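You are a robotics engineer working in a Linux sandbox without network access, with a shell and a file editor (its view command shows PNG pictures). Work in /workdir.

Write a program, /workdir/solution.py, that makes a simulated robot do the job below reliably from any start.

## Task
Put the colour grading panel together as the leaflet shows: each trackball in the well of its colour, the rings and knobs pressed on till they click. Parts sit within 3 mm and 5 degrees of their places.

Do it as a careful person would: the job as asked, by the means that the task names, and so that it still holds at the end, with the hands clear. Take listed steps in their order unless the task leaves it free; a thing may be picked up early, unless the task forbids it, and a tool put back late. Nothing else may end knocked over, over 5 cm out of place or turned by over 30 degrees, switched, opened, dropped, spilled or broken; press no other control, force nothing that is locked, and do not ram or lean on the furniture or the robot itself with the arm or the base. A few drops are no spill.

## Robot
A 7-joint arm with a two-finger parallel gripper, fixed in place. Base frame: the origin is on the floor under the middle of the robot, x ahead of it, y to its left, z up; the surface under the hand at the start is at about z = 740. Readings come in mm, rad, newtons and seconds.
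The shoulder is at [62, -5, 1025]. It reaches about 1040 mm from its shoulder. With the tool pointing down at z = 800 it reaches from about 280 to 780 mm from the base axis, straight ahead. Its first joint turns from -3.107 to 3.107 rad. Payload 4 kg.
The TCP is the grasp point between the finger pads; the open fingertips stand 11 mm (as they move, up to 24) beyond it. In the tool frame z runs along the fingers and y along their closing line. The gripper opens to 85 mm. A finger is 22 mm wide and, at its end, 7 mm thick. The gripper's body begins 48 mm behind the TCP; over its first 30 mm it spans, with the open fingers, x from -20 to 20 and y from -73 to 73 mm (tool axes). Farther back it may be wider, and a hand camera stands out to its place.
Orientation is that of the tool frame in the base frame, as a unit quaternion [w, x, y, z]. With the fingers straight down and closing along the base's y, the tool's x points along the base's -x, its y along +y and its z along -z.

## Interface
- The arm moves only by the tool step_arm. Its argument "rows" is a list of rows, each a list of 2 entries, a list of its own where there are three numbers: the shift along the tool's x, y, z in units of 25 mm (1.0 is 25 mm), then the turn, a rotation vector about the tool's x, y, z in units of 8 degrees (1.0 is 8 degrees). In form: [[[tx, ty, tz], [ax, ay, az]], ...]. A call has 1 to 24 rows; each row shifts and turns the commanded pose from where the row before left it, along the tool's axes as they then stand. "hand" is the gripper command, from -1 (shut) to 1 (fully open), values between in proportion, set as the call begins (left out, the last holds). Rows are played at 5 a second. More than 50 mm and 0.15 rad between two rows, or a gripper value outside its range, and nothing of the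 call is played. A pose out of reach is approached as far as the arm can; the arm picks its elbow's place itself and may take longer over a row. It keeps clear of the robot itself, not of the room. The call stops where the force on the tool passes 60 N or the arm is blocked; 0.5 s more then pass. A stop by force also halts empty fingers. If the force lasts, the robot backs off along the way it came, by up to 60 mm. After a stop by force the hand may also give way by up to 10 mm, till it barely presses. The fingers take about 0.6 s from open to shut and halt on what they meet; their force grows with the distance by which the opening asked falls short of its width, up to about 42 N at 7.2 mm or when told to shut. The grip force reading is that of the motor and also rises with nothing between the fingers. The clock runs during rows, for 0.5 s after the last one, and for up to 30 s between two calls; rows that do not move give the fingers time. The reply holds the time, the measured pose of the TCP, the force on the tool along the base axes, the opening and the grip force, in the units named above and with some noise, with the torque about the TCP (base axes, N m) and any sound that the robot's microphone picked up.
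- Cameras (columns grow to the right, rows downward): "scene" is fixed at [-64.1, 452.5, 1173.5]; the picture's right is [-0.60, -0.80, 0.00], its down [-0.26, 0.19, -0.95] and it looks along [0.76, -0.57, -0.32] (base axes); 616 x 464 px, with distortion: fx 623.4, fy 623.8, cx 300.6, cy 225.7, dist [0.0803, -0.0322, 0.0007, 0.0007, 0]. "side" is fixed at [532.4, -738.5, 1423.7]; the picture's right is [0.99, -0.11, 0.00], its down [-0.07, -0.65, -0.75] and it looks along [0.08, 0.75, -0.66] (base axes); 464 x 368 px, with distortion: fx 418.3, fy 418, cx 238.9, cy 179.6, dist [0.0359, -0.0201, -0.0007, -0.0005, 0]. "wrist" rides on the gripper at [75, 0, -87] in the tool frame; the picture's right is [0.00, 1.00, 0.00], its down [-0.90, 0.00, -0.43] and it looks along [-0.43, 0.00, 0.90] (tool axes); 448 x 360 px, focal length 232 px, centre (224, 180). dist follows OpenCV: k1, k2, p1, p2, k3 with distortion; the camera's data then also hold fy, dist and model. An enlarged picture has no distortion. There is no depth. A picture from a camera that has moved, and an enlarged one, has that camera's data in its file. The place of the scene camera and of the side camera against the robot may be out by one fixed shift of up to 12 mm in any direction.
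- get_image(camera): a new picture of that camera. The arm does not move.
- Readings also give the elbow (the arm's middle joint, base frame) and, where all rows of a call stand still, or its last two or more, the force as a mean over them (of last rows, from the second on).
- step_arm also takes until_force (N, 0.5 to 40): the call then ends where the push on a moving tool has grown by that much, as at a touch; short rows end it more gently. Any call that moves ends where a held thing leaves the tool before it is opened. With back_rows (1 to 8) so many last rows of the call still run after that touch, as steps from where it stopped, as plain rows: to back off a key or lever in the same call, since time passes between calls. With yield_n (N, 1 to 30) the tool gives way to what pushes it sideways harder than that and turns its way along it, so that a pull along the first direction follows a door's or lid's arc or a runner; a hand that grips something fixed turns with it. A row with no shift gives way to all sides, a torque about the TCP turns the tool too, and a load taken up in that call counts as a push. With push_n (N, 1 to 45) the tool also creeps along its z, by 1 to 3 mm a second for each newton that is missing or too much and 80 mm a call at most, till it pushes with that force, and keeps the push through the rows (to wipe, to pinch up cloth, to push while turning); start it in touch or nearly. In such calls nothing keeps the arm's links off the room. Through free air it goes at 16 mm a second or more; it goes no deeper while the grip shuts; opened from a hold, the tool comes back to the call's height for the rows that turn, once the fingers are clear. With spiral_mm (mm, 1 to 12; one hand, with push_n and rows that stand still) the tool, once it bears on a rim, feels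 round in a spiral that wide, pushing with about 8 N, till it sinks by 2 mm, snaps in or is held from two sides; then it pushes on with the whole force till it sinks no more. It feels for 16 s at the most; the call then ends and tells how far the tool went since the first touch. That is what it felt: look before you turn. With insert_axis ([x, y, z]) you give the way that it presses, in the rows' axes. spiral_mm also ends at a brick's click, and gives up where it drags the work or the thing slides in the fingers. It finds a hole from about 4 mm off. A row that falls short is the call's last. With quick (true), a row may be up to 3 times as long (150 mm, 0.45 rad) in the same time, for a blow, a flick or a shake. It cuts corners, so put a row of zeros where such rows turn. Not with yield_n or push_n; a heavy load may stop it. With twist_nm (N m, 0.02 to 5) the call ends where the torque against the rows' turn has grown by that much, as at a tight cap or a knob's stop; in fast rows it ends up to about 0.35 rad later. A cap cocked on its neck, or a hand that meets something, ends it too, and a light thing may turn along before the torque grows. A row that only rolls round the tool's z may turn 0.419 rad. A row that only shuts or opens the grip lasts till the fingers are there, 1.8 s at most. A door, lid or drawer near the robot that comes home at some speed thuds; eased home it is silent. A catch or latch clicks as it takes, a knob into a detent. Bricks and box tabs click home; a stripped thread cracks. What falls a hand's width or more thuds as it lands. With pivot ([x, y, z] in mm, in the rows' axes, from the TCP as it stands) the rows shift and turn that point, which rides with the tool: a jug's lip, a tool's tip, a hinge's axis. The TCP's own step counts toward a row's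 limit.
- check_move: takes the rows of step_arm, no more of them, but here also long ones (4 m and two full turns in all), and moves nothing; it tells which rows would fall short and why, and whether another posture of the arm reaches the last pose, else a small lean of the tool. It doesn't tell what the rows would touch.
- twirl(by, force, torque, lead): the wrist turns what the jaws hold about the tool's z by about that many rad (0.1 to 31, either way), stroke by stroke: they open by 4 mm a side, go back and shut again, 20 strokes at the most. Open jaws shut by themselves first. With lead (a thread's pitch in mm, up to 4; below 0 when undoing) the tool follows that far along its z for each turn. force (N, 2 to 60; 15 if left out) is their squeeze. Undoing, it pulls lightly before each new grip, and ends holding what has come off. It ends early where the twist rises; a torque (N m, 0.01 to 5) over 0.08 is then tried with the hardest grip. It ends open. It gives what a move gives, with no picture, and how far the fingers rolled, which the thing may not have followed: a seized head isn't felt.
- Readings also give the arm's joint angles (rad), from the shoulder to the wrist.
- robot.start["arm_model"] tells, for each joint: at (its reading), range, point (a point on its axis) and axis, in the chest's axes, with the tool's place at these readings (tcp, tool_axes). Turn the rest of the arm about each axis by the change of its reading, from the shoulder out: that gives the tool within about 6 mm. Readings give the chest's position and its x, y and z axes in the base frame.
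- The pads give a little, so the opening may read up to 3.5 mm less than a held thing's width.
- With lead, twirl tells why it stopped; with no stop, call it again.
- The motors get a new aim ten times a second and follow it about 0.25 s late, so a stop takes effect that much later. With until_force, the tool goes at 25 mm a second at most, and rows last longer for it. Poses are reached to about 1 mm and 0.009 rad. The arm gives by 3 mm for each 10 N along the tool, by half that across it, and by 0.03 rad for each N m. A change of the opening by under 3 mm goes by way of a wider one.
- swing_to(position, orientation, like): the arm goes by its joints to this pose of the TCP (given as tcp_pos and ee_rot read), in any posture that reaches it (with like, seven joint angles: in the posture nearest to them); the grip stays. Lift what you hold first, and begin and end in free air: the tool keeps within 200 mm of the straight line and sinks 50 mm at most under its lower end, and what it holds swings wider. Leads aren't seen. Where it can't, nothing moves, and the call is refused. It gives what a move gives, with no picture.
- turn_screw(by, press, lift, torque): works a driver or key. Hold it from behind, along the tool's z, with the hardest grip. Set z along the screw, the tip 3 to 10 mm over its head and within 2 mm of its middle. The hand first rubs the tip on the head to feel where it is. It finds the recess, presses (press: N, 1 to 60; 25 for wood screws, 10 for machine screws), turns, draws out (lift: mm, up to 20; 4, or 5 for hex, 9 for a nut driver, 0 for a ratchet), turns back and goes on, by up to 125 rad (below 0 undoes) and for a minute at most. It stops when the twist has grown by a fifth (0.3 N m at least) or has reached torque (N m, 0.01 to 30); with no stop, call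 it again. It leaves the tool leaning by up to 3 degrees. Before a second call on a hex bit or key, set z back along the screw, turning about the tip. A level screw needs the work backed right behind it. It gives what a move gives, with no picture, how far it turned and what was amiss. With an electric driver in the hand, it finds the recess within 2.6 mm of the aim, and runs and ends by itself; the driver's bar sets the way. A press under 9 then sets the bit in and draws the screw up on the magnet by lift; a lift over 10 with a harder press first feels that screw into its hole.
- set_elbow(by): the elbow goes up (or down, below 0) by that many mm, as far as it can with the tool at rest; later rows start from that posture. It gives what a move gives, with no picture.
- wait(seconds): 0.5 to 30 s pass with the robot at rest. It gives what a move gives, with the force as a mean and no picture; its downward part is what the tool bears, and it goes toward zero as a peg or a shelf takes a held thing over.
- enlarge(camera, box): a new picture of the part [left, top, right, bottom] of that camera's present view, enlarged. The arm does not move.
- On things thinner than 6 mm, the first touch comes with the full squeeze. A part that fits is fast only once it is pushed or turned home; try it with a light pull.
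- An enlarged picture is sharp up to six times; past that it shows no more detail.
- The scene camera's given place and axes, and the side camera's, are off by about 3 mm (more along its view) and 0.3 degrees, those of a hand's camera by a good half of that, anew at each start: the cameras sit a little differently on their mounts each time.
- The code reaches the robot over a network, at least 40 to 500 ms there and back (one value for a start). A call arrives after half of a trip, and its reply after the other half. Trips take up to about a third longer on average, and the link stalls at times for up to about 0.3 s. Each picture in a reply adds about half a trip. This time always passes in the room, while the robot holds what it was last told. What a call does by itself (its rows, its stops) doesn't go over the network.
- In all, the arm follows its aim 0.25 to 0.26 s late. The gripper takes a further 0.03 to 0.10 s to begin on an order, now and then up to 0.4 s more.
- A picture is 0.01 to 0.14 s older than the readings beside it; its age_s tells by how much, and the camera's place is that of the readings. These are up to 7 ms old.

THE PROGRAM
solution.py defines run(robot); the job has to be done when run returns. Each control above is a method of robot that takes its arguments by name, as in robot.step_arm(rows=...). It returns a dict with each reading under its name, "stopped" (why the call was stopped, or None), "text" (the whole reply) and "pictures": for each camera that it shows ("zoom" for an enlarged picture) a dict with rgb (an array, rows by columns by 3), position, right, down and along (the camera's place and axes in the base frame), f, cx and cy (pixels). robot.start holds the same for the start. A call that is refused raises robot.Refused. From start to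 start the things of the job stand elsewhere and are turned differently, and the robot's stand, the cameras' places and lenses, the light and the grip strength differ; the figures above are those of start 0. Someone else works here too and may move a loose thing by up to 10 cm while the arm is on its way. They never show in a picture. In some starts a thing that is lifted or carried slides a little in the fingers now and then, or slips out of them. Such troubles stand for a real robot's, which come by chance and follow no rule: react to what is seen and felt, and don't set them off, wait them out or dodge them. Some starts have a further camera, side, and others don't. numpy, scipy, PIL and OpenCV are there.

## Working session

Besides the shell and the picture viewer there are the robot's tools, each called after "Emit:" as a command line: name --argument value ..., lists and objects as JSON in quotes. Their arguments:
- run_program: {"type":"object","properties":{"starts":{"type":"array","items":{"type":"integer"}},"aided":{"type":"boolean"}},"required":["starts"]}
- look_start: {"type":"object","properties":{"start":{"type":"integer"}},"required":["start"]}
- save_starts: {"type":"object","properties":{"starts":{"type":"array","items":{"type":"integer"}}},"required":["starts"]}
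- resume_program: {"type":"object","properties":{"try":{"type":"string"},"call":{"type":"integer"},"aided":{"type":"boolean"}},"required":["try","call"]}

Start 0 reads:
time_s: 0.0
tcp_pos: [484.3, 246.5, 1000.9]
ee_rot: [0.0, 0.0, 1.0, 0.0]
force: [-0.1, 0.4, -1.1]
moment: [0.0, -0.01, 0.0]
gripper_width: 85.4
grip_force: 0.0
joint angles: [0.288, 0.499, -0.382, 1.384, 0.187, 1.293, 2.463]
elbow: [252.1, 52.8, 1396.8]
chest position: [-0.1, 0.0, 1024.7]
chest axes: [[1.0, 0.0004, 0.0], [-0.0004, 1.0, 0.0], [0.0, 0.0, 1.0]]
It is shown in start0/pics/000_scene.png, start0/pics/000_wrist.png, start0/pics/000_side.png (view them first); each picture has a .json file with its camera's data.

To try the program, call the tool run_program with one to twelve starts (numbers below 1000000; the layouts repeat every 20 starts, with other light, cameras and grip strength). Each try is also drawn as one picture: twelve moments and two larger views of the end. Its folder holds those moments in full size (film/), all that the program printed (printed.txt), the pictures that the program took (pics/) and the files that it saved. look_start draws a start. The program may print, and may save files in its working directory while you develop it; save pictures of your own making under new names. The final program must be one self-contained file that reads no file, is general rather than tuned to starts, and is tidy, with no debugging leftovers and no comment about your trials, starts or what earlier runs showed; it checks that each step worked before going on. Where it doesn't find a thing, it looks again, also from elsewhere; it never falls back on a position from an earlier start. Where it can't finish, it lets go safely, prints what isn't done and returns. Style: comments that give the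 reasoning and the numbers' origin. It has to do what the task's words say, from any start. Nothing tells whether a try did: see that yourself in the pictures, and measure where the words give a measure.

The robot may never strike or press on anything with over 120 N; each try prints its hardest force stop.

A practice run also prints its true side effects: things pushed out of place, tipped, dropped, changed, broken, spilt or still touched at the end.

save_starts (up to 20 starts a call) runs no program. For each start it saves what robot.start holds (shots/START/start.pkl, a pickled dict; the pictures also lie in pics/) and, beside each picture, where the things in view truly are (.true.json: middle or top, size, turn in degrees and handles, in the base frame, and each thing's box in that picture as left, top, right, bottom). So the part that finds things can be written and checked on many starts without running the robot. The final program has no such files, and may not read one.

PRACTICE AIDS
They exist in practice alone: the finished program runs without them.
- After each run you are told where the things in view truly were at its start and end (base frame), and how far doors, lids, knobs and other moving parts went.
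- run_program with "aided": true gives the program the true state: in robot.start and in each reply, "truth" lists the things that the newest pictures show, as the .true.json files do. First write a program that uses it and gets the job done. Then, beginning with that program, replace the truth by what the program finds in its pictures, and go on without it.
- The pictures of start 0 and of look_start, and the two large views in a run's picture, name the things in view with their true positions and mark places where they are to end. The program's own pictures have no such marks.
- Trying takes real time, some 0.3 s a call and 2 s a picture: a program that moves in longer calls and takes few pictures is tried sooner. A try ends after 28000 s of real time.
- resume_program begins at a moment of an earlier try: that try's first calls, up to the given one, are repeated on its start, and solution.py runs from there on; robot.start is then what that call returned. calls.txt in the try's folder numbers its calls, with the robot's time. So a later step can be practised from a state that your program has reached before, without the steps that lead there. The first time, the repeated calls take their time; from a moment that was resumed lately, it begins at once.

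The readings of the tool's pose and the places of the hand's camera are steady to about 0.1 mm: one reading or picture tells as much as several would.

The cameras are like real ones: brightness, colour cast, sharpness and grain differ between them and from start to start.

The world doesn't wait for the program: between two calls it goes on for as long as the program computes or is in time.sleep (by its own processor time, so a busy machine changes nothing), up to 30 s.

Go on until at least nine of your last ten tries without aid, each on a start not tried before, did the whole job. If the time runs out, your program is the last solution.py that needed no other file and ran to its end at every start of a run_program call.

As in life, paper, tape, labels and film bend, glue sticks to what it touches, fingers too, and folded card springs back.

```bash
cd /workdir; ls -laR . | head -50; cat start0/pics/*.json; nproc; free -g; python3 -V
```

```text
.:
total 16
drwxr-xr-x  4 agent agent 4096 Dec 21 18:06 .
drwxr-xr-x 22 root  root  4096 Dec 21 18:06 ..
drwxr-xr-x  2 agent agent 4096 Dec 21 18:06 pics
drwxr-xr-x  3 agent agent 4096 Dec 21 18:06 start0

./pics:
total 8
drwxr-xr-x 2 agent agent 4096 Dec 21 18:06 .
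drwxr-xr-x 4 agent agent 4096 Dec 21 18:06 ..

./start0:
total 12
drwxr-xr-x 3 agent agent 4096 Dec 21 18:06 .
drwxr-xr-x 4 agent agent 4096 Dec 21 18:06 ..
drwxr-xr-x 2 agent agent 4096 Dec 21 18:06 pics

./start0/pics:
total 788
drwxr-xr-x 2 agent agent   4096 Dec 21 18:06 .
drwxr-xr-x 3 agent agent   4096 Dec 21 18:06 ..
-rw-r--r-- 1 agent agent    274 Jan  1  1970 000_scene.json
-rw-r--r-- 1 agent agent 361651 Jan  1  1970 000_scene.png
-rw-r--r-- 1 agent agent    277 Jan  1  1970 000_side.json
-rw-r--r-- 1 agent agent 223331 Jan  1  1970 000_side.png
-rw-r--r-- 1 agent agent    192 Jan  1  1970 000_wrist.json
-rw-r--r-- 1 agent agent 194777 Jan  1  1970 000_wrist.png
{"position": [-64.1, 452.5, 1173.5], "right": [-0.6004, -0.7997, 0.0], "down": [-0.2575, 0.1933, -0.9467], "along": [0.7571, -0.5685, -0.322], "f": 623.4, "cx": 300.6, "cy": 225.7, "fy": 623.8, "dist": [0.0803, -0.0322, 0.0007, 0.0007, 0], "model": "radial", "age_s": 0.084}{"position": [532.4, -738.5, 1423.7], "right": [0.9937, -0.1118, 0.0], "down": [-0.0737, -0.6547, -0.7523], "along": [0.0841, 0.7476, -0.6588], "f": 418.3, "cx": 238.9, "cy": 179.6, "fy": 418.0, "dist": [0.0359, -0.0201, -0.0007, -0.0005, 0], "model": "radial", "age_s": 0.086}{"position": [409.3, 248.1, 1088.9], "right": [-0.0031, 1.0, 0.0008], "down": [0.9026, 0.0025, 0.4307], "along": [0.4307, 0.002, -0.9026], "f": 231.8, "cx": 224.0, "cy": 180.0, "age_s": 0.086}2
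               total        used        free      shared  buff/cache   available
Mem:               3           0           3           0           0           3
Swap:              0           0           0
Python 3.13.15
```

View /workdir/start0/pics/000_scene.png

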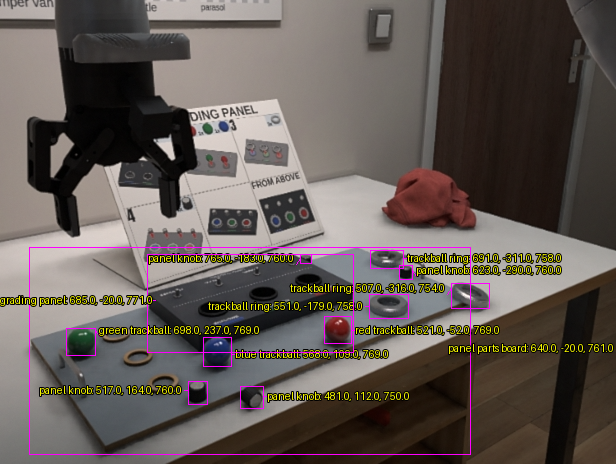

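View /workdir/start0/pics/000_wrist.png

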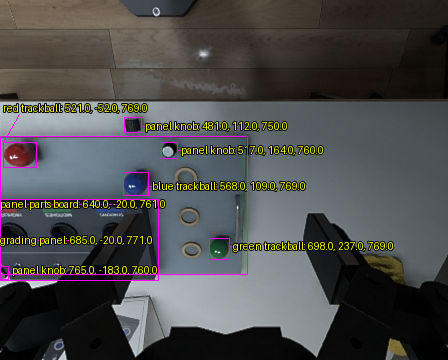

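View /workdir/start0/pics/000_side.png

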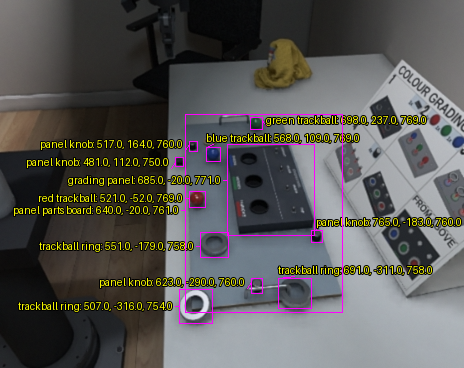

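Emit:
save_starts --starts '[0,1,2,3,4,5,6,7,8,9,10,11,12,13,14,15,16,17,18,19]'

```text
shots/0: start.pkl, pics/000_scene.true.json, pics/000_wrist.true.json, pics/000_side.true.json
shots/1: start.pkl, pics/000_scene.true.json, pics/000_wrist.true.json, pics/000_side.true.json
shots/2: start.pkl, pics/000_scene.true.json, pics/000_wrist.true.json, pics/000_side.true.json
shots/3: start.pkl, pics/000_scene.true.json, pics/000_wrist.true.json, pics/000_side.true.json
shots/4: start.pkl, pics/000_scene.true.json, pics/000_wrist.true.json, pics/000_side.true.json
shots/5: start.pkl, pics/000_scene.true.json, pics/000_wrist.true.json, pics/000_side.true.json
shots/6: start.pkl, pics/000_scene.true.json, pics/000_wrist.true.json, pics/000_side.true.json
shots/7: start.pkl, pics/000_scene.true.json, pics/000_wrist.true.json, pics/000_side.true.json
shots/8: start.pkl, pics/000_scene.true.json, pics/000_wrist.true.json, pics/000_side.true.json
shots/9: start.pkl, pics/000_scene.true.json, pics/000_wrist.true.json, pics/000_side.true.json
shots/10: start.pkl, pics/000_scene.true.json, pics/000_wrist.true.json, pics/000_side.true.json
shots/11: start.pkl, pics/000_scene.true.json, pics/000_wrist.true.json, pics/000_side.true.json
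shots/12: start.pkl, pics/000_scene.true.json, pics/000_wrist.true.json, pics/000_side.true.json
shots/13: start.pkl, pics/000_scene.true.json, pics/000_wrist.true.json, pics/000_side.true.json
shots/14: start.pkl, pics/000_scene.true.json, pics/000_wrist.true.json, pics/000_side.true.json
shots/15: start.pkl, pics/000_scene.true.json, pics/000_wrist.true.json, pics/000_side.true.json
shots/16: start.pkl, pics/000_scene.true.json, pics/000_wrist.true.json, pics/000_side.true.json
shots/17: start.pkl, pics/000_scene.true.json, pics/000_wrist.true.json, pics/000_side.true.json
shots/18: start.pkl, pics/000_scene.true.json, pics/000_wrist.true.json, pics/000_side.true.json
shots/19: start.pkl, pics/000_scene.true.json, pics/000_wrist.true.json, pics/000_side.true.json
```

```bash
cd /workdir; ls -R shots/0; cat shots/0/pics/000_scene.true.json; echo; python3 -c "
import pickle
s=pickle.load(open('shots/0/start.pkl','rb'))
for k,v in s.items():
    if k=='pictures':
        for c,p in v.items(): print(c,{a:(b.shape if a=='rgb' else b) for a,b in p.items()})
    else: print(k,repr(v))
"; pip list 2>/dev/null
```

```text
shots/0:
pics
start.pkl

shots/0/pics:
000_scene.json
000_scene.png
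000_scene.true.json
000_side.json
000_side.png
000_side.true.json
000_wrist.json
000_wrist.png
000_wrist.true.json
{"time_s": 0.0, "things": [{"name": "blue trackball", "centre": [568.0, 109.0, 769.0], "size": [36.0, 36.0, 36.0], "yaw": 110.0, "tilt": 0, "foot_top_z": [751.0, 787.0], "box": [203, 337, 231, 366]}, {"name": "green trackball", "centre": [698.0, 237.0, 769.0], "size": [36.0, 36.0, 36.0], "yaw": -142.0, "tilt": 0, "foot_top_z": [751.0, 787.0], "box": [66, 328, 95, 355]}, {"name": "red trackball", "centre": [521.0, -52.0, 769.0], "size": [36.0, 36.0, 36.0], "yaw": -128.0, "tilt": 0, "foot_top_z": [751.0, 787.0], "box": [324, 316, 351, 343]}, {"name": "trackball ring", "centre": [551.0, -179.0, 758.0], "size": [58.0, 58.0, 14.0], "yaw": -67.0, "tilt": 0, "foot_top_z": [751.0, 764.0], "box": [369, 294, 408, 318]}, {"name": "trackball ring", "centre": [691.0, -311.0, 758.0], "size": [58.0, 58.0, 14.0], "yaw": 149.0, "tilt": 0, "foot_top_z": [751.0, 764.0], "box": [370, 250, 403, 268]}, {"name": "trackball ring", "centre": [507.0, -316.0, 754.0], "size": [58.0, 58.0, 14.0], "yaw": -115.0, "tilt": 16, "foot_top_z": [738.0, 771.0], "box": [451, 283, 489, 308]}, {"name": "panel knob", "centre": [765.0, -183.0, 760.0], "size": [20.0, 20.0, 17.0], "yaw": -8.0, "tilt": 0, "foot_top_z": [751.0, 768.0], "box": [300, 254, 311, 263]}, {"name": "panel knob", "centre": [623.0, -290.0, 760.0], "size": [20.0, 20.0, 17.0], "yaw": -120.0, "tilt": 0, "foot_top_z": [751.0, 768.0], "box": [399, 265, 412, 279]}, {"name": "panel knob", "centre": [481.0, 112.0, 750.0], "size": [20.0, 20.0, 17.0], "yaw": 90.0, "tilt": 90, "foot_top_z": [738.0, 762.0], "box": [240, 386, 263, 408]}, {"name": "panel knob", "centre": [517.0, 164.0, 760.0], "size": [20.0, 20.0, 17.0], "yaw": -140.0, "tilt":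 0, "foot_top_z": [751.0, 768.0], "box": [188, 381, 207, 404]}, {"name": "panel parts board", "centre": [640.0, -20.0, 761.0], "size": [600.0, 280.0, 42.0], "yaw": -90.0, "tilt": 0, "foot_top_z": [740.0, 782.0], "box": [29, 247, 470, 454]}, {"name": "grading panel", "centre": [685.0, -20.0, 771.0], "size": [270.0, 160.0, 40.0], "yaw": -90.0, "tilt": 0, "foot_top_z": [751.0, 791.0], "box": [147, 254, 353, 352]}]}
stopped None
text 'time_s: 0.0\ntcp_pos: [484.3, 246.5, 1000.9]\nee_rot: [0.0, 0.0, 1.0, 0.0]\nforce: [-0.1, 0.4, -1.1]\nmoment: [0.0, -0.01, 0.0]\ngripper_width: 85.4\ngrip_force: 0.0\njoint angles: [0.288, 0.499, -0.382, 1.384, 0.187, 1.293, 2.463]\nelbow: [252.1, 52.8, 1396.8]\nchest position: [-0.1, 0.0, 1024.7]\nchest axes: [[1.0, 0.0004, 0.0], [-0.0004, 1.0, 0.0], [0.0, 0.0, 1.0]]'
time_s 0.0
tcp_pos [484.3, 246.5, 1000.9]
ee_rot [0.0, 0.0, 1.0, 0.0]
force [-0.1, 0.4, -1.1]
moment [0.0, -0.01, 0.0]
gripper_width 85.4
grip_force 0.0
joint angles [0.288, 0.499, -0.382, 1.384, 0.187, 1.293, 2.463]
elbow [252.1, 52.8, 1396.8]
chest position [-0.1, 0.0, 1024.7]
chest axes [[1.0, 0.0004, 0.0], [-0.0004, 1.0, 0.0], [0.0, 0.0, 1.0]]
scene {'position': array([ -64.1,  452.5, 1173.5]), 'right': array([-0.6004, -0.7997,  0.    ]), 'down': array([-0.2575,  0.1933, -0.9467]), 'along': array([ 0.7571, -0.5685, -0.322 ]), 'f': 623.4, 'cx': 300.6, 'cy': 225.7, 'fy': 623.8, 'dist': array([ 0.0803, -0.0322,  0.0007,  0.0007,  0.    ]), 'model': 'radial', 'age_s': 0.084, 'rgb': (464, 616, 3)}
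wrist {'position': array([ 409.3,  248.1, 1088.9]), 'right': array([-3.1e-03,  1.0e+00,  8.0e-04]), 'down': array([0.9026, 0.0025, 0.4307]), 'along': array([ 0.4307,  0.002 , -0.9026]), 'f': 231.8, 'cx': 224.0, 'cy': 180.0, 'age_s': 0.086, 'rgb': (360, 448, 3)}
side {'position': array([ 532.4, -738.5, 1423.7]), 'right': array([ 0.9937, -0.1118,  0.    ]), 'down': array([-0.0737, -0.6547, -0.7523]), 'along': array([ 0.0841,  0.7476, -0.6588]), 'f': 418.3, 'cx': 238.9, 'cy': 179.6, 'fy': 418.0, 'dist': array([ 0.0359, -0.0201, -0.0007, -0.0005,  0.    ]), 'model': 'radial', 'age_s': 0.086, 'rgb': (368, 464, 3)}
arm_model {'at': [0.28763, 0.49951, -0.38275, 1.38352, 0.18675, 1.29381, 2.46318], 'range': [[-3.05433, 3.05433], [-2.19911, 2.19911], [-3.05433, 3.05433], [0.03491, 2.53073], [-3.05433, 3.05433], [-2.04204, 2.04204], [-3.05433, 3.05433]], 'point': [[60.0, 0.0, -128.4], [61.5, -5.2, 0.0], [160.0, 17.3, 184.7], [252.9, 51.0, 370.5], [405.3, 182.0, 314.7], [484.5, 246.1, 285.8], [484.4, 246.3, 118.3]], 'axis': [[0.0, 0.0, 1.0], [-0.2836, 0.9589, 0.0], [-0.4594, -0.1359, -0.8778], [-0.5775, 0.7966, 0.1789], [-0.7487, -0.6041, 0.2731], [-0.6279, 0.7783, 0.0003], [-0.0001, -0.0005, 1.0]], 'slides': [False, False, False, False, False, False, False], 'tcp': [484.4, 246.4, -23.7], 'tool_axes': [[-1.0, -0.0003, -0.0001], [-0.0003, 1.0, 0.0005], [0.0001, 0.0005, -1.0]]}
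```

```bash
cd /workdir; python3 -c "
import pickle,json,glob
for i in range(20):
    s=pickle.load(open(f'shots/{i}/start.pkl','rb'))
    print('==',i,s['tcp_pos'],s['ee_rot'],list(s['pictures']),s['chest position'], s['joint angles'])
    seen={}
    for c in ['scene','side','wrist']:
        try: t=json.load(open(f'shots/{i}/pics/000_{c}.true.json'))
        except: continue
        for th in t['things']:
            seen.setdefault((th['name'],tuple(th['centre'])),[th,[]])[1].append(c[:2])
    for k,(th,cs) in seen.items(): print('  ',th['name'],th['centre'],th['size'],th['yaw'],th['tilt'],th['foot_top_z'],cs,{a:b for a,b in th.items() if a not in('name','centre','size','yaw','tilt','foot_top_z','box')} or '')
"; python3 -c "import numpy,scipy,cv2,PIL; print(numpy.__version__,scipy.__version__,cv2.__version__)"; python3 -c "import matplotlib"
```

```text
== 0 [484.3, 246.5, 1000.9] [0.0, 0.0, 1.0, 0.0] ['scene', 'wrist', 'side'] [-0.1, 0.0, 1024.7] [0.288, 0.499, -0.382, 1.384, 0.187, 1.293, 2.463]
   blue trackball [568.0, 109.0, 769.0] [36.0, 36.0, 36.0] 110.0 0 [751.0, 787.0] ['sc', 'si', 'wr'] 
   green trackball [698.0, 237.0, 769.0] [36.0, 36.0, 36.0] -142.0 0 [751.0, 787.0] ['sc', 'si', 'wr'] 
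   red trackball [521.0, -52.0, 769.0] [36.0, 36.0, 36.0] -128.0 0 [751.0, 787.0] ['sc', 'si', 'wr'] 
   trackball ring [551.0, -179.0, 758.0] [58.0, 58.0, 14.0] -67.0 0 [751.0, 764.0] ['sc', 'si', 'wr'] 
   trackball ring [691.0, -311.0, 758.0] [58.0, 58.0, 14.0] 149.0 0 [751.0, 764.0] ['sc', 'si', 'wr'] 
   trackball ring [507.0, -316.0, 754.0] [58.0, 58.0, 14.0] -115.0 16 [738.0, 771.0] ['sc', 'si', 'wr'] 
   panel knob [765.0, -183.0, 760.0] [20.0, 20.0, 17.0] -8.0 0 [751.0, 768.0] ['sc', 'si', 'wr'] 
   panel knob [623.0, -290.0, 760.0] [20.0, 20.0, 17.0] -120.0 0 [751.0, 768.0] ['sc', 'si', 'wr'] 
   panel knob [481.0, 112.0, 750.0] [20.0, 20.0, 17.0] 90.0 90 [738.0, 762.0] ['sc', 'si', 'wr'] 
   panel knob [517.0, 164.0, 760.0] [20.0, 20.0, 17.0] -140.0 0 [751.0, 768.0] ['sc', 'si', 'wr'] 
   panel parts board [640.0, -20.0, 761.0] [600.0, 280.0, 42.0] -90.0 0 [740.0, 782.0] ['sc', 'si', 'wr'] 
   grading panel [685.0, -20.0, 771.0] [270.0, 160.0, 40.0] -90.0 0 [751.0, 791.0] ['sc', 'si', 'wr'] 
== 1 [543.1, -16.9, 1015.5] [0.0, -0.001, 1.0, 0.0] ['scene', 'wrist', 'side'] [0.1, -0.0, 1024.6] [0.342, 0.476, 0.609, 1.405, -0.272, 1.344, -2.866]
   blue trackball [679.0, 203.0, 769.0] [36.0, 36.0, 36.0] 20.0 45 [738.0, 800.0] ['sc', 'si', 'wr'] 
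   green trackball [585.0, 291.0, 769.0] [36.0, 36.0, 36.0] 157.0 0 [751.0, 787.0] ['sc', 'si', 'wr'] 
   red trackball [717.0, 292.0, 769.0] [36.0, 36.0, 36.0] 7.0 0 [751.0, 787.0] ['sc', 'si', 'wr'] 
   trackball ring [558.0, -266.0, 758.0] [58.0, 58.0, 14.0] -127.0 0 [751.0, 764.0] ['sc', 'si', 'wr'] 
   trackball ring [528.0, -141.0, 758.0] [58.0, 58.0, 14.0] -65.0 0 [751.0, 764.0] ['sc', 'si', 'wr'] 
   trackball ring [709.0, -212.0, 758.0] [58.0, 58.0, 14.0] -174.0 0 [751.0, 764.0] ['sc', 'si', 'wr'] 
   panel knob [648.0, -191.0, 760.0] [20.0, 20.0, 17.0] -30.0 0 [751.0, 768.0] ['sc', 'si', 'wr'] 
   panel knob [800.0, 27.0, 749.0] [20.0, 20.0, 17.0] 112.0 0 [740.0, 757.0] ['sc', 'si', 'wr'] 
   panel knob [481.0, -17.0, 749.0] [20.0, 20.0, 17.0] 10.0 0 [740.0, 757.0] ['sc', 'si', 'wr'] 
   panel knob [474.0, -212.0, 749.0] [20.0, 20.0, 17.0] 13.0 0 [740.0, 757.0] ['sc', 'si', 'wr'] 
   panel parts board [640.0, 30.0, 761.0] [600.0, 280.0, 42.0] -90.0 0 [740.0, 782.0] ['sc', 'si', 'wr'] 
   grading panel [685.0, 30.0, 771.0] [270.0, 160.0, 40.0] -90.0 0 [751.0, 791.0] ['sc', 'si', 'wr'] 
== 2 [118.4, 438.3, 1091.4] [0.0, 0.0, 1.0, 0.0] ['scene', 'wrist', 'side'] [0.0, 0.1, 1024.7] [1.459, 0.311, 0.035, 1.339, -0.01, 1.492, 1.716]
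   blue trackball [223.0, 529.0, 758.0] [36.0, 36.0, 36.0] 6.0 0 [740.0, 776.0] ['sc', 'si', 'wr'] 
   green trackball [291.0, 627.0, 769.0] [36.0, 36.0, 36.0] 133.0 0 [751.0, 787.0] ['sc', 'si', 'wr'] 
   red trackball [568.0, 433.0, 758.0] [36.0, 36.0, 36.0] -102.0 0 [740.0, 776.0] ['sc', 'si', 'wr'] 
   trackball ring [287.0, 210.0, 758.0] [58.0, 58.0, 14.0] 148.0 0 [751.0, 764.0] ['sc', 'si', 'wr'] 
   trackball ring [496.0, 82.0, 758.0] [58.0, 58.0, 14.0] -100.0 0 [751.0, 765.0] ['sc', 'si', 'wr'] 
   trackball ring [267.0, 77.0, 755.0] [58.0, 58.0, 14.0] -106.0 17 [740.0, 770.0] ['sc', 'si', 'wr'] 
   panel knob [360.0, 636.0, 760.0] [20.0, 20.0, 17.0] -174.0 0 [751.0, 768.0] ['sc', 'si', 'wr'] 
   panel knob [523.0, 549.0, 760.0] [20.0, 20.0, 17.0] -32.0 0 [751.0, 768.0] ['sc', 'si', 'wr'] 
   panel knob [311.0, 288.0, 760.0] [20.0, 20.0, 17.0] -87.0 0 [751.0, 768.0] ['sc', 'si', 'wr'] 
   panel knob [296.0, 514.0, 760.0] [20.0, 20.0, 17.0] -43.0 0 [751.0, 768.0] ['sc', 'si', 'wr'] 
   panel parts board [390.0, 380.0, 761.0] [600.0, 280.0, 42.0] -90.0 0 [740.0, 782.0] ['sc', 'si', 'wr'] 
== 3 [477.4, 259.6, 1042.9] [0.0, 0.0, 1.0, 0.0] ['scene', 'wrist', 'side'] [-0.0, -0.0, 1024.6] [0.354, 0.469, -0.33, 1.283, 0.148, 1.412, 2.468]
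   blue trackball [431.0, 170.0, 769.0] [36.0, 36.0, 36.0] 107.0 0 [751.0, 787.0] ['sc', 'si', 'wr'] 
   green trackball [369.0, -16.0, 758.0] [36.0, 36.0, 36.0] -118.0 0 [740.0, 776.0] ['sc', 'si', 'wr'] 
   red trackball [463.0, 23.0, 769.0] [36.0, 36.0, 36.0] 10.0 0 [751.0, 787.0] ['sc', 'si', 'wr'] 
   trackball ring [667.0, -336.0, 758.0] [58.0, 58.0, 14.0] -3.0 0 [751.0, 764.0] ['sc', 'si', 'wr'] 
   trackball ring [410.0, -241.0, 758.0] [58.0, 58.0, 14.0] 88.0 0 [751.0, 764.0] ['sc', 'si', 'wr'] 
   trackball ring [541.0, -372.0, 757.0] [58.0, 58.0, 14.0] -16.0 22 [737.0, 777.0] ['sc', 'si', 'wr'] 
   panel knob [698.0, -34.0, 749.0] [20.0, 20.0, 17.0] -87.0 0 [740.0, 757.0] ['sc', 'si', 'wr'] 
   panel knob [429.0, -351.0, 760.0] [20.0, 20.0, 17.0] -126.0 0 [751.0, 768.0] ['sc', 'si', 'wr'] 
   panel knob [549.0, 95.0, 760.0] [20.0, 20.0, 17.0] -91.0 0 [751.0, 768.0] ['sc', 'si', 'wr'] 
   panel knob [598.0, -390.0, 750.0] [20.0, 20.0, 17.0] -5.0 90 [738.0, 762.0] ['sc', 'si', 'wr'] 
   grading panel [585.0, -70.0, 771.0] [270.0, 160.0, 40.0] -90.0 0 [751.0, 791.0] ['sc', 'si', 'wr'] 
   panel parts board [540.0, -70.0, 761.0] [600.0, 280.0, 42.0] -90.0 0 [740.0, 782.0] ['sc', 'si', 'wr'] 
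2.3.5 1.16.1 4.12.0Traceback (most recent call last):
  File "<string>", line 12, in <module>
    for k,(th,cs) in seen.items(): print('  ',th['name'],th['centre'],th['size'],th['yaw'],th['tilt'],th['foot_top_z'],cs,{a:b for a,b in th.items() if a not in('name','centre','size','yaw','tilt','foot_top_z','box')} or '')
                                                                      ~~^^^^^^^^
KeyError: 'size'
Traceback (most recent call last):
  File "<string>", line 1, in <module>
    import matplotlib
ModuleNotFoundError: No module named 'matplotlib'
```

```bash
cd /workdir; mkdir -p v; python3 -c "
import pickle,numpy as np,cv2
for cam in ['scene','side','wrist']:
  for g in range(2 if cam!='scene' else 4):
    ims=[]
    n=10 if cam!='scene' else 6
    for i in range(g*n,min(20,g*n+n)):
        s=pickle.load(open(f'shots/{i}/start.pkl','rb'))
        if cam in s['pictures']:
            im=s['pictures'][cam]['rgb'][:,:,::-1].copy()
            cv2.putText(im,str(i),(5,25),0,0.9,(0,255,255),2); ims.append(im)
    H=max(i.shape[0] for i in ims);W=max(i.shape[1] for i in ims)
    c=3 if cam=='scene' else 4
    r=(len(ims)+c-1)//c
    M=np.zeros((r*H,c*W,3),np.uint8)
    for k,im in enumerate(ims): M[k//c*H:k//c*H+im.shape[0],k%c*W:k%c*W+im.shape[1]]=im
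    cv2.imwrite(f'v/{cam}{g}.png',M)
"
```

```text
(no output)
```

View /workdir/v/scene0.png

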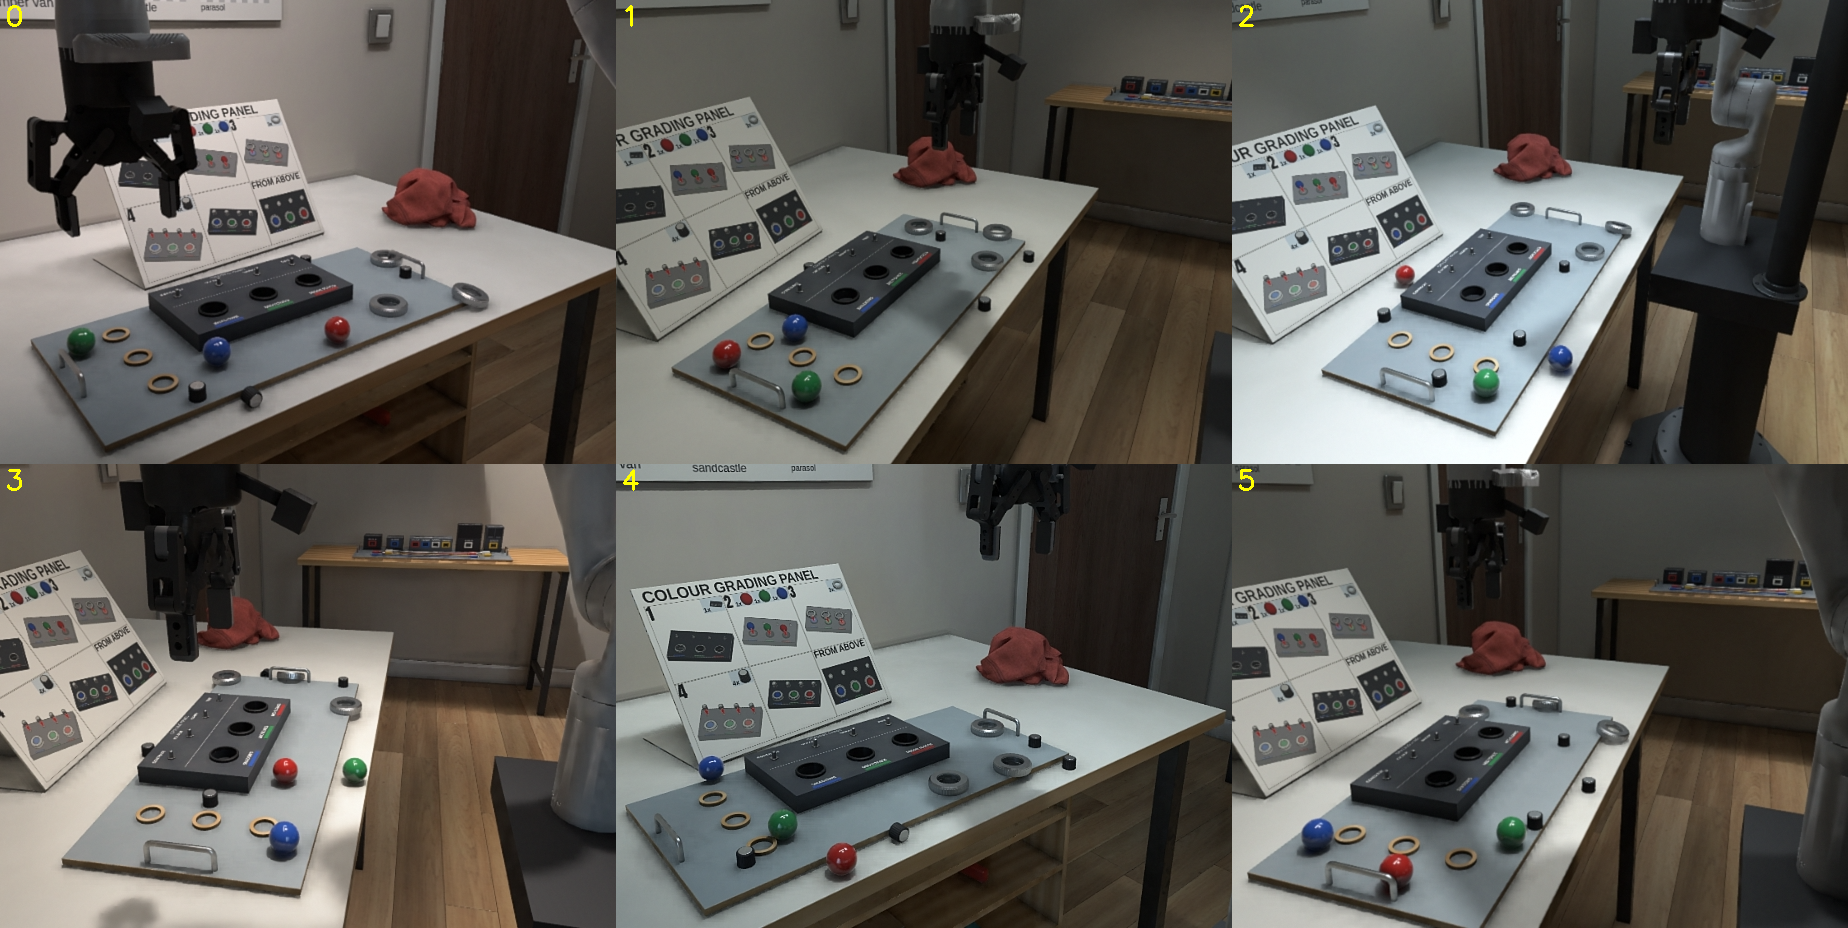

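```bash
cd /workdir; python3 -c "
import pickle,json,glob
for i in range(20):
    s=pickle.load(open(f'shots/{i}/start.pkl','rb'))
    print('==',i,s['tcp_pos'],s['ee_rot'],len(s['pictures']),s['chest position'][2])
    seen={}
    for c in ['scene','side','wrist']:
        try: t=json.load(open(f'shots/{i}/pics/000_{c}.true.json'))
        except: continue
        for th in t['things']:
            if 'size' not in th: 
                print('   ???',th); continue
            seen.setdefault((th['name'],tuple(th['centre'])),th)
    b=[th for th in seen.values() if 'board' in th['name']][0]
    print('  board',b['centre'],b['yaw'],b['size'], [(th['centre'],th['yaw']) for th in seen.values() if 'grading' in th['name']])
    out=[]
    for th in seen.values():
        if 'board' in th['name'] or 'grading' in th['name']: continue
        n=th['name'].replace('trackball ring','R').replace('panel knob','K').replace(' trackball','')
        c=th['centre']
        out.append(f\"{n}({c[0]-b['centre'][0]:.0f},{c[1]-b['centre'][1]:.0f},{c[2]:.0f})\"+(f\"t{th['tilt']}\" if th['tilt'] and n in 'RK' else ''))
    print('  ',' '.join(out))
"
```

```text
== 0 [484.3, 246.5, 1000.9] [0.0, 0.0, 1.0, 0.0] 3 1024.7
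  board [640.0, -20.0, 761.0] -90.0 [600.0, 280.0, 42.0] [([685.0, -20.0, 771.0], -90.0)]
   blue(-72,129,769) green(58,257,769) red(-119,-32,769) R(-89,-159,758) R(51,-291,758) R(-133,-296,754)t16 K(125,-163,760) K(-17,-270,760) K(-159,132,750)t90 K(-123,184,760)
== 1 [543.1, -16.9, 1015.5] [0.0, -0.001, 1.0, 0.0] 3 1024.6
  board [640.0, 30.0, 761.0] -90.0 [600.0, 280.0, 42.0] [([685.0, 30.0, 771.0], -90.0)]
   blue(39,173,769) green(-55,261,769) red(77,262,769) R(-82,-296,758) R(-112,-171,758) R(69,-242,758) K(8,-221,760) K(160,-3,749) K(-159,-47,749) K(-166,-242,749)
== 2 [118.4, 438.3, 1091.4] [0.0, 0.0, 1.0, 0.0] 3 1024.7
  board [390.0, 380.0, 761.0] -90.0 [600.0, 280.0, 42.0] []
   blue(-167,149,758) green(-99,247,769) red(178,53,758) R(-103,-170,758) R(106,-298,758) R(-123,-303,755)t17 K(-30,256,760) K(133,169,760) K(-79,-92,760) K(-94,134,760)
== 3 [477.4, 259.6, 1042.9] [0.0, 0.0, 1.0, 0.0] 3 1024.6
   ??? {'name': 'yellow t-shirt', 'centre': [735.0, 510.0, 774.0], 'corners': [[641.0, 521.0, 744.0], [681.0, 420.0, 741.0], [844.0, 506.0, 743.0], [793.0, 597.0, 755.0]], 'top_z': 861.0}
   ??? {'name': 'yellow t-shirt', 'centre': [735.0, 510.0, 774.0], 'corners': [[641.0, 521.0, 744.0], [681.0, 420.0, 741.0], [844.0, 506.0, 743.0], [793.0, 597.0, 755.0]], 'top_z': 861.0, 'box': [227, -1, 289, 60]}
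   ??? {'name': 'yellow t-shirt', 'centre': [735.0, 510.0, 774.0], 'corners': [[641.0, 521.0, 744.0], [681.0, 420.0, 741.0], [844.0, 506.0, 743.0], [793.0, 597.0, 755.0]], 'top_z': 861.0, 'box': [300, 203, 402, 285]}
  board [540.0, -70.0, 761.0] -90.0 [600.0, 280.0, 42.0] [([585.0, -70.0, 771.0], -90.0)]
   blue(-109,240,769) green(-171,54,758) red(-77,93,769) R(127,-266,758) R(-130,-171,758) R(1,-302,757)t22 K(158,36,749) K(-111,-281,760) K(9,165,760) K(58,-320,750)t90
== 4 [445.6, -113.0, 1095.7] [0.0, 0.0, 1.0, 0.0] 3 1024.8
  board [640.0, -20.0, 761.0] -90.0 [600.0, 280.0, 42.0] [([685.0, -20.0, 771.0], -90.0)]
   blue(137,181,769) green(-71,174,769) red(-165,149,758) R(-121,-186,758) R(7,-261,758) R(-103,-72,758) K(-93,233,760) K(-154,57,750)t90 K(-86,-278,760) K(-159,-275,749)
== 5 [536.2, -88.9, 1016.2] [0.0, 0.0, 1.0, 0.0] 3 1024.7
  board [540.0, -70.0, 761.0] -90.0 [600.0, 280.0, 42.0] [([585.0, -70.0, 771.0], -90.0), ([888.0, -129.0, 873.0], -90.0)]
   blue(96,236,769) green(-118,157,769) red(-30,267,769) R(-156,-226,754)t15 R(107,-213,758) R(-6,-307,756)t19 K(-130,108,760) K(-165,-26,749) K(-91,-144,760) K(62,-288,760)
== 6 [391.8, -240.7, 1107.0] [0.0, -0.001, 1.0, 0.0] 3 1024.8Traceback (most recent call last):
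  File "<string>", line 14, in <module>
    b=[th for th in seen.values() if 'board' in th['name']][0]
      ~~~~~~~~~~~~~~~~~~~~~~~~~~~~~~~~~~~~~~~~~~~~~~~~~~~~~^^^
IndexError: list index out of range
```

View /workdir/v/side0.png

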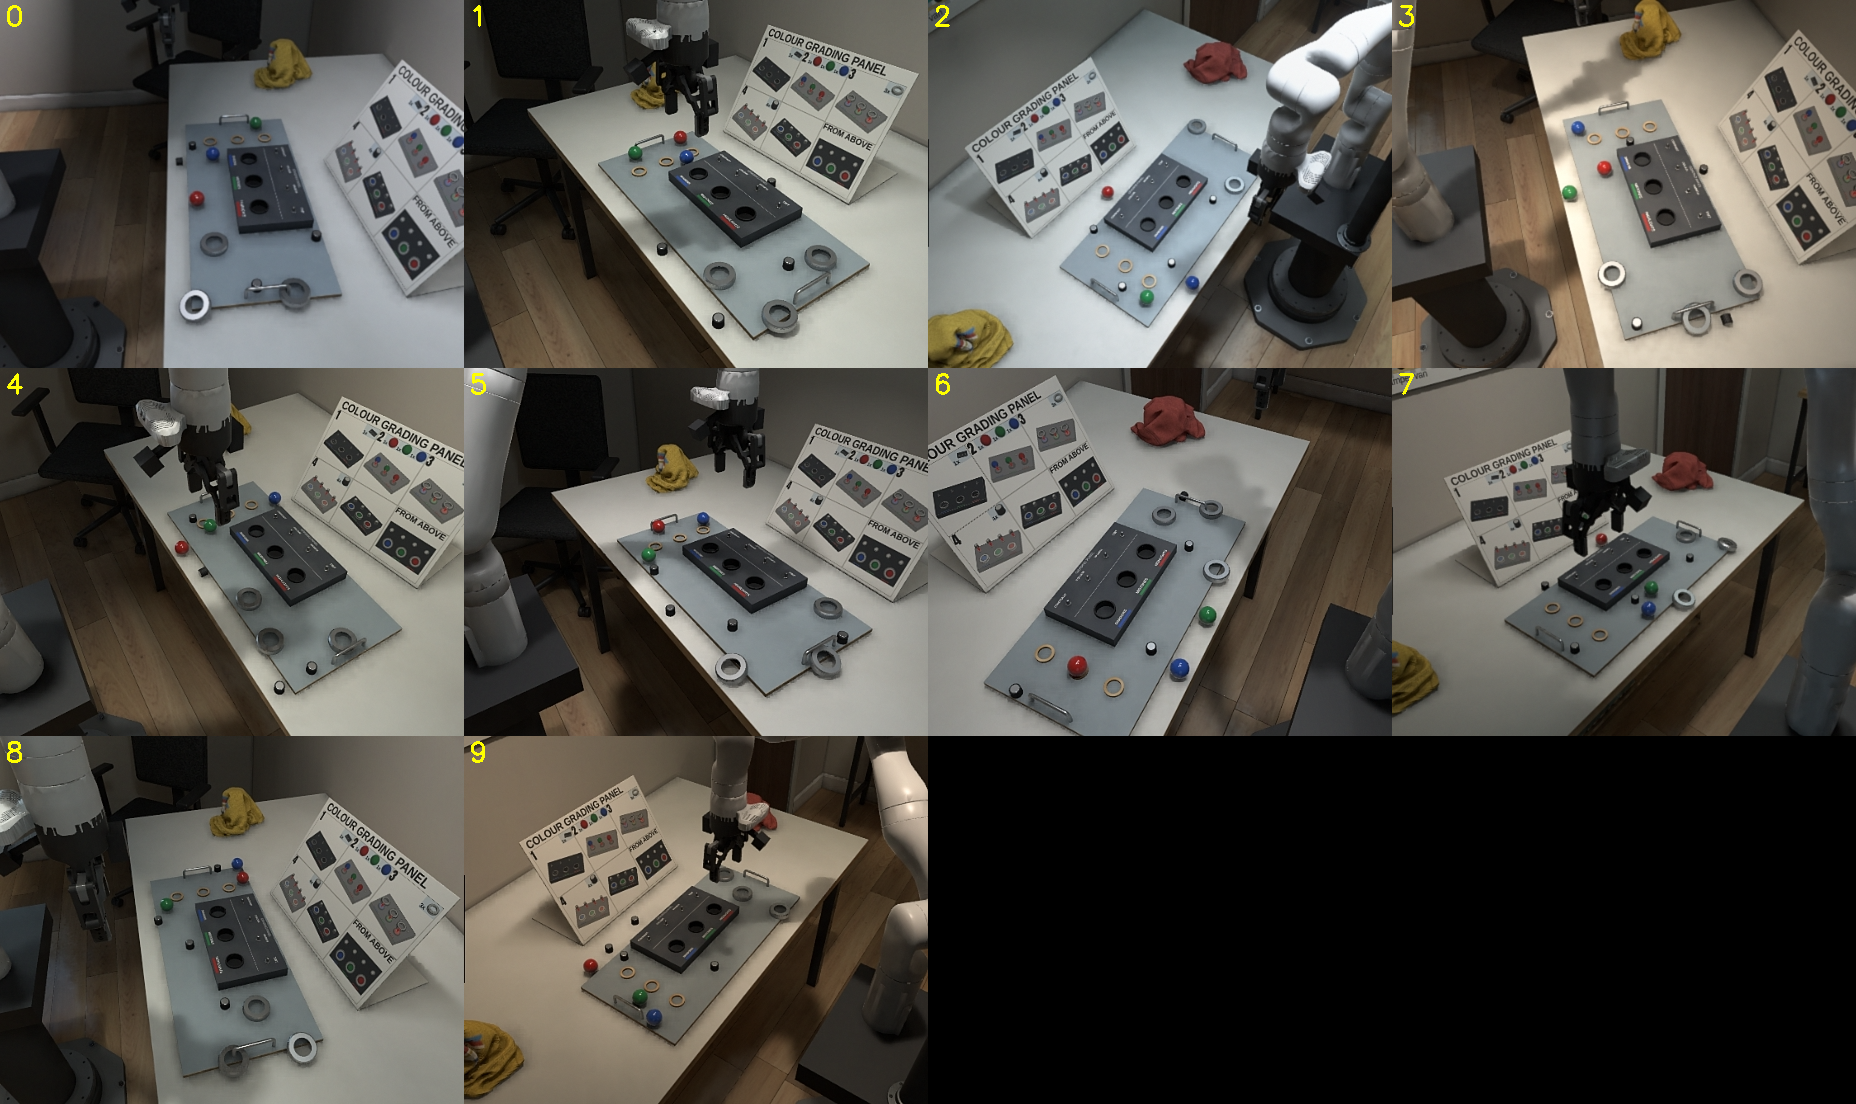

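View /workdir/v/wrist0.png

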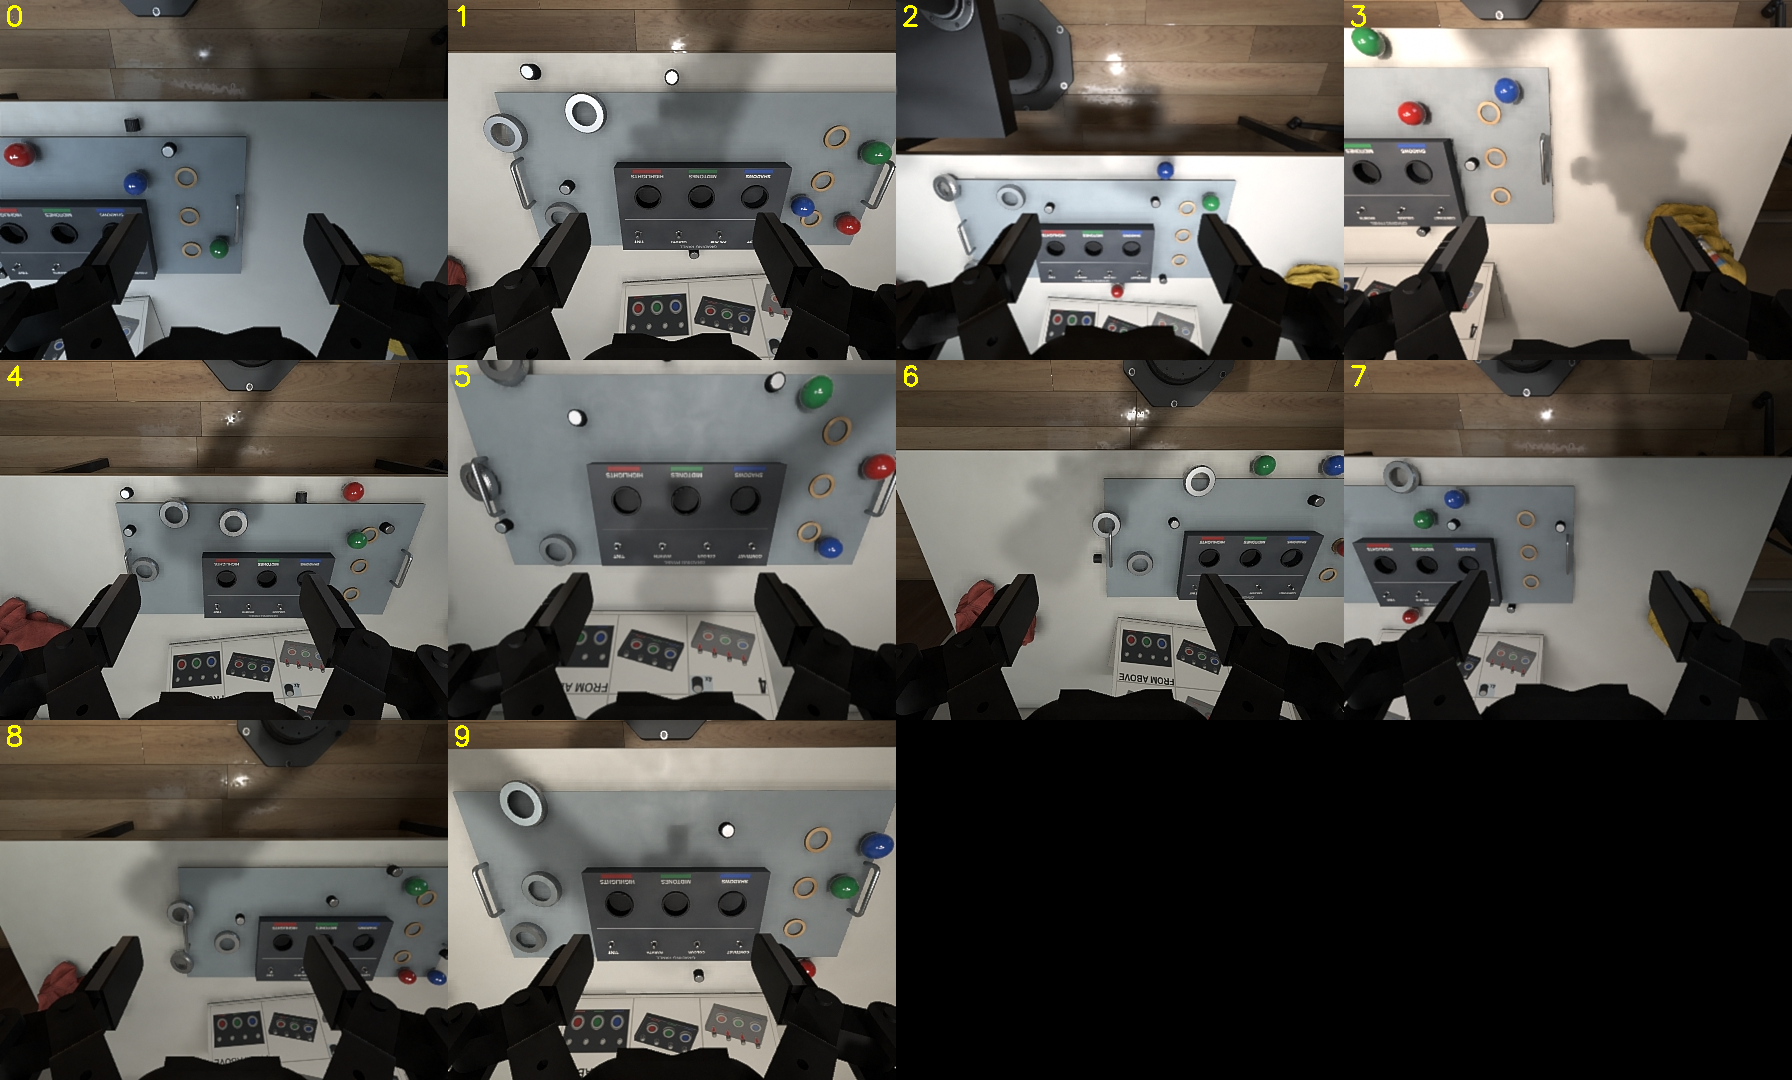

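```bash
cd /workdir; cat > lay.py <<'E'
import pickle,json,glob
def things(i):
    seen={}
    for c in ['scene','side','wrist']:
        try: t=json.load(open(f'shots/{i}/pics/000_{c}.true.json'))
        except: continue
        for th in t['things']:
            if 'size' not in th: continue
            seen.setdefault((th['name'],tuple(th['centre'])),th)
    return list(seen.values())
if __name__=='__main__':
  for i in range(6,20):
    s=pickle.load(open(f'shots/{i}/start.pkl','rb'))
    T=things(i)
    b=[th for th in T if 'board' in th['name']]
    p=[th for th in T if 'grading' in th['name'] and th['centre'][2]<800]
    c0=b[0]['centre'] if b else ([p[0]['centre'][0]-45,p[0]['centre'][1]] if p else [0,0])
    print('==',i,s['tcp_pos'],len(s['pictures']),s['chest position'][2],'board',c0,[x['yaw'] for x in b+p],[x['centre'] for x in p])
    out=[]
    for th in T:
        if 'board' in th['name'] or 'grading' in th['name']: continue
        n=th['name'].replace('trackball ring','R').replace('panel knob','K').replace(' trackball','')
        c=th['centre']
        out.append(f"{n}({c[0]-c0[0]:.0f},{c[1]-c0[1]:.0f},{c[2]:.0f})"+(f"t{th['tilt']}" if th['tilt'] and n in 'RK' else ''))
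    print('  ',' '.join(out))
E
python3 lay.py
```

```text
== 6 [391.8, -240.7, 1107.0] 3 1024.8 board [0, 0] [] []
   blue(375,152,758) green(375,23,758) red(540,235,769) R(403,-91,758) R(489,-266,758) R(582,-195,758) K(486,-130,760) K(613,319,760) K(440,140,760) K(574,-288,750)t90
== 7 [427.7, 168.9, 1096.9] 3 1024.9 board [0, 0] [] []
   blue(470,-40,769) green(510,-107,769) red(763,-212,758) R(434,-138,754)t14 R(466,-416,756)t19 R(580,-377,758) K(524,-58,760) K(746,31,749) K(528,153,760) K(511,-288,760)
== 8 [387.8, -279.1, 1096.1] 3 1024.8 board [0, 0] [] []
   blue(713,221,769) green(483,91,769) red(710,150,769) R(621,-272,758) R(680,-378,755)t18 R(546,-369,758) K(653,228,760) K(454,47,760) K(518,-59,760) K(560,-245,760)
== 9 [474.6, 24.9, 1004.0] 3 1024.9 board [540.0, 30.0, 761.0] [-90.0, -90.0] [[585.0, 30.0, 771.0]]
   blue(-69,280,769) green(-7,254,769) red(161,242,758) R(-124,-204,758) R(0,-210,758) R(91,-256,758) K(115,171,760) K(-90,71,760) K(173,165,749) K(187,46,749)
== 10 [302.4, -346.3, 1016.5] 3 1024.8 board [540.0, -120.0, 761.0] [-90.0, -90.0] [[585.0, -120.0, 771.0]]
   blue(172,33,758) green(127,195,769) red(-138,102,769) R(78,-304,757)t21 R(-160,-206,753)t13 R(122,-208,758) K(-161,172,750)t89 K(-40,176,760) K(-78,-153,760) K(177,86,749)
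== 11 [443.5, -172.2, 1057.7] 3 1024.8 board [640.0, 30.0, 761.0] [-90.0, -90.0] [[685.0, 30.0, 771.0]]
   blue(157,176,758) green(68,269,769) red(-122,280,769) R(-94,-307,756)t19 R(-97,-205,758) R(83,-241,758) K(-133,139,760) K(-175,99,749) K(-160,-47,749) K(-168,216,750)t89
== 12 [437.7, 322.1, 1046.1] 3 1024.8 board [0, 0] [] []
   blue(529,-9,758) green(558,-222,769) red(711,146,769) R(585,-416,758) R(770,-416,758) R(847,-328,754)t14 K(615,-265,760) K(587,-158,760) K(571,143,760) K(766,83,760)
== 13 [421.6, 31.6, 1077.0] 3 1024.7 board [640.0, 30.0, 761.0] [-90.0, -90.0] [[685.0, 30.0, 771.0]]
   blue(41,169,769) green(-85,50,769) red(-135,212,769) R(-117,-173,758) R(-115,-79,758) R(74,-308,755)t18 K(-126,-244,760) K(-108,-5,760) K(175,107,749) K(-164,61,750)t90
== 14 [516.0, -170.1, 1032.3] 3 1024.8 board [640.0, -20.0, 761.0] [-90.0, -90.0] [[685.0, -20.0, 771.0]]
   blue(8,261,769) green(72,300,769) red(-54,106,769) R(-152,-266,754)t16 R(-46,-299,758) R(151,-244,755)t17 K(-127,-26,760) K(-111,128,760) K(-168,229,749) K(-172,157,749)
== 15 [541.0, -53.4, 1004.5] 3 1024.7 board [590.0, -20.0, 761.0] [-90.0, -90.0] [[635.0, -20.0, 771.0]]
   blue(-78,-89,769) green(-170,-20,758) red(-23,264,769) R(-110,-281,758) R(-93,-188,758) R(83,-307,756)t19 K(-31,-202,760) K(137,241,760) K(-153,-108,749) K(-161,84,750)t90
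== 16 [448.6, 134.3, 1084.0] 3 1024.7 board [690.0, -20.0, 761.0] [-90.0] []
   blue(41,266,769) green(-71,280,769) red(-110,-42,769) R(-113,-285,758) R(9,-271,758) R(155,-250,754)t15 K(-179,-29,749) K(-167,146,749) K(-163,-194,749) K(-170,186,749)
== 17 [448.1, 36.5, 1103.4] 3 1024.7 board [590.0, -170.0, 761.0] [-90.0, -90.0] [[635.0, -170.0, 771.0]]
   blue(-43,246,769) green(86,273,769) red(-112,293,769) R(-77,-238,758) R(-144,-150,757)t21 R(155,-214,754)t15 K(-119,238,760) K(165,161,749) K(-165,-34,749) K(-159,58,750)t89
== 18 [425.5, -276.2, 1062.3] 3 1024.7 board [540.0, -120.0, 761.0] [-90.0, -90.0] [[585.0, -120.0, 771.0]]
   blue(124,255,769) green(-62,266,769) red(169,134,758) R(-133,-159,758) R(-99,-47,758) R(72,-298,758) K(-138,225,760) K(-128,15,760) K(102,-240,760) K(189,-144,749)
== 19 [473.8, -39.0, 1030.4] 3 1024.8 board [640.0, -70.0, 761.0] [-90.0, -90.0] [[685.0, -70.0, 771.0]]
   blue(73,247,769) green(166,187,758) red(-127,153,769) R(-106,-284,758) R(77,-210,758) R(-103,-90,758) K(109,205,760) K(-166,39,750)t89 K(186,68,749) K(-159,201,749)
```

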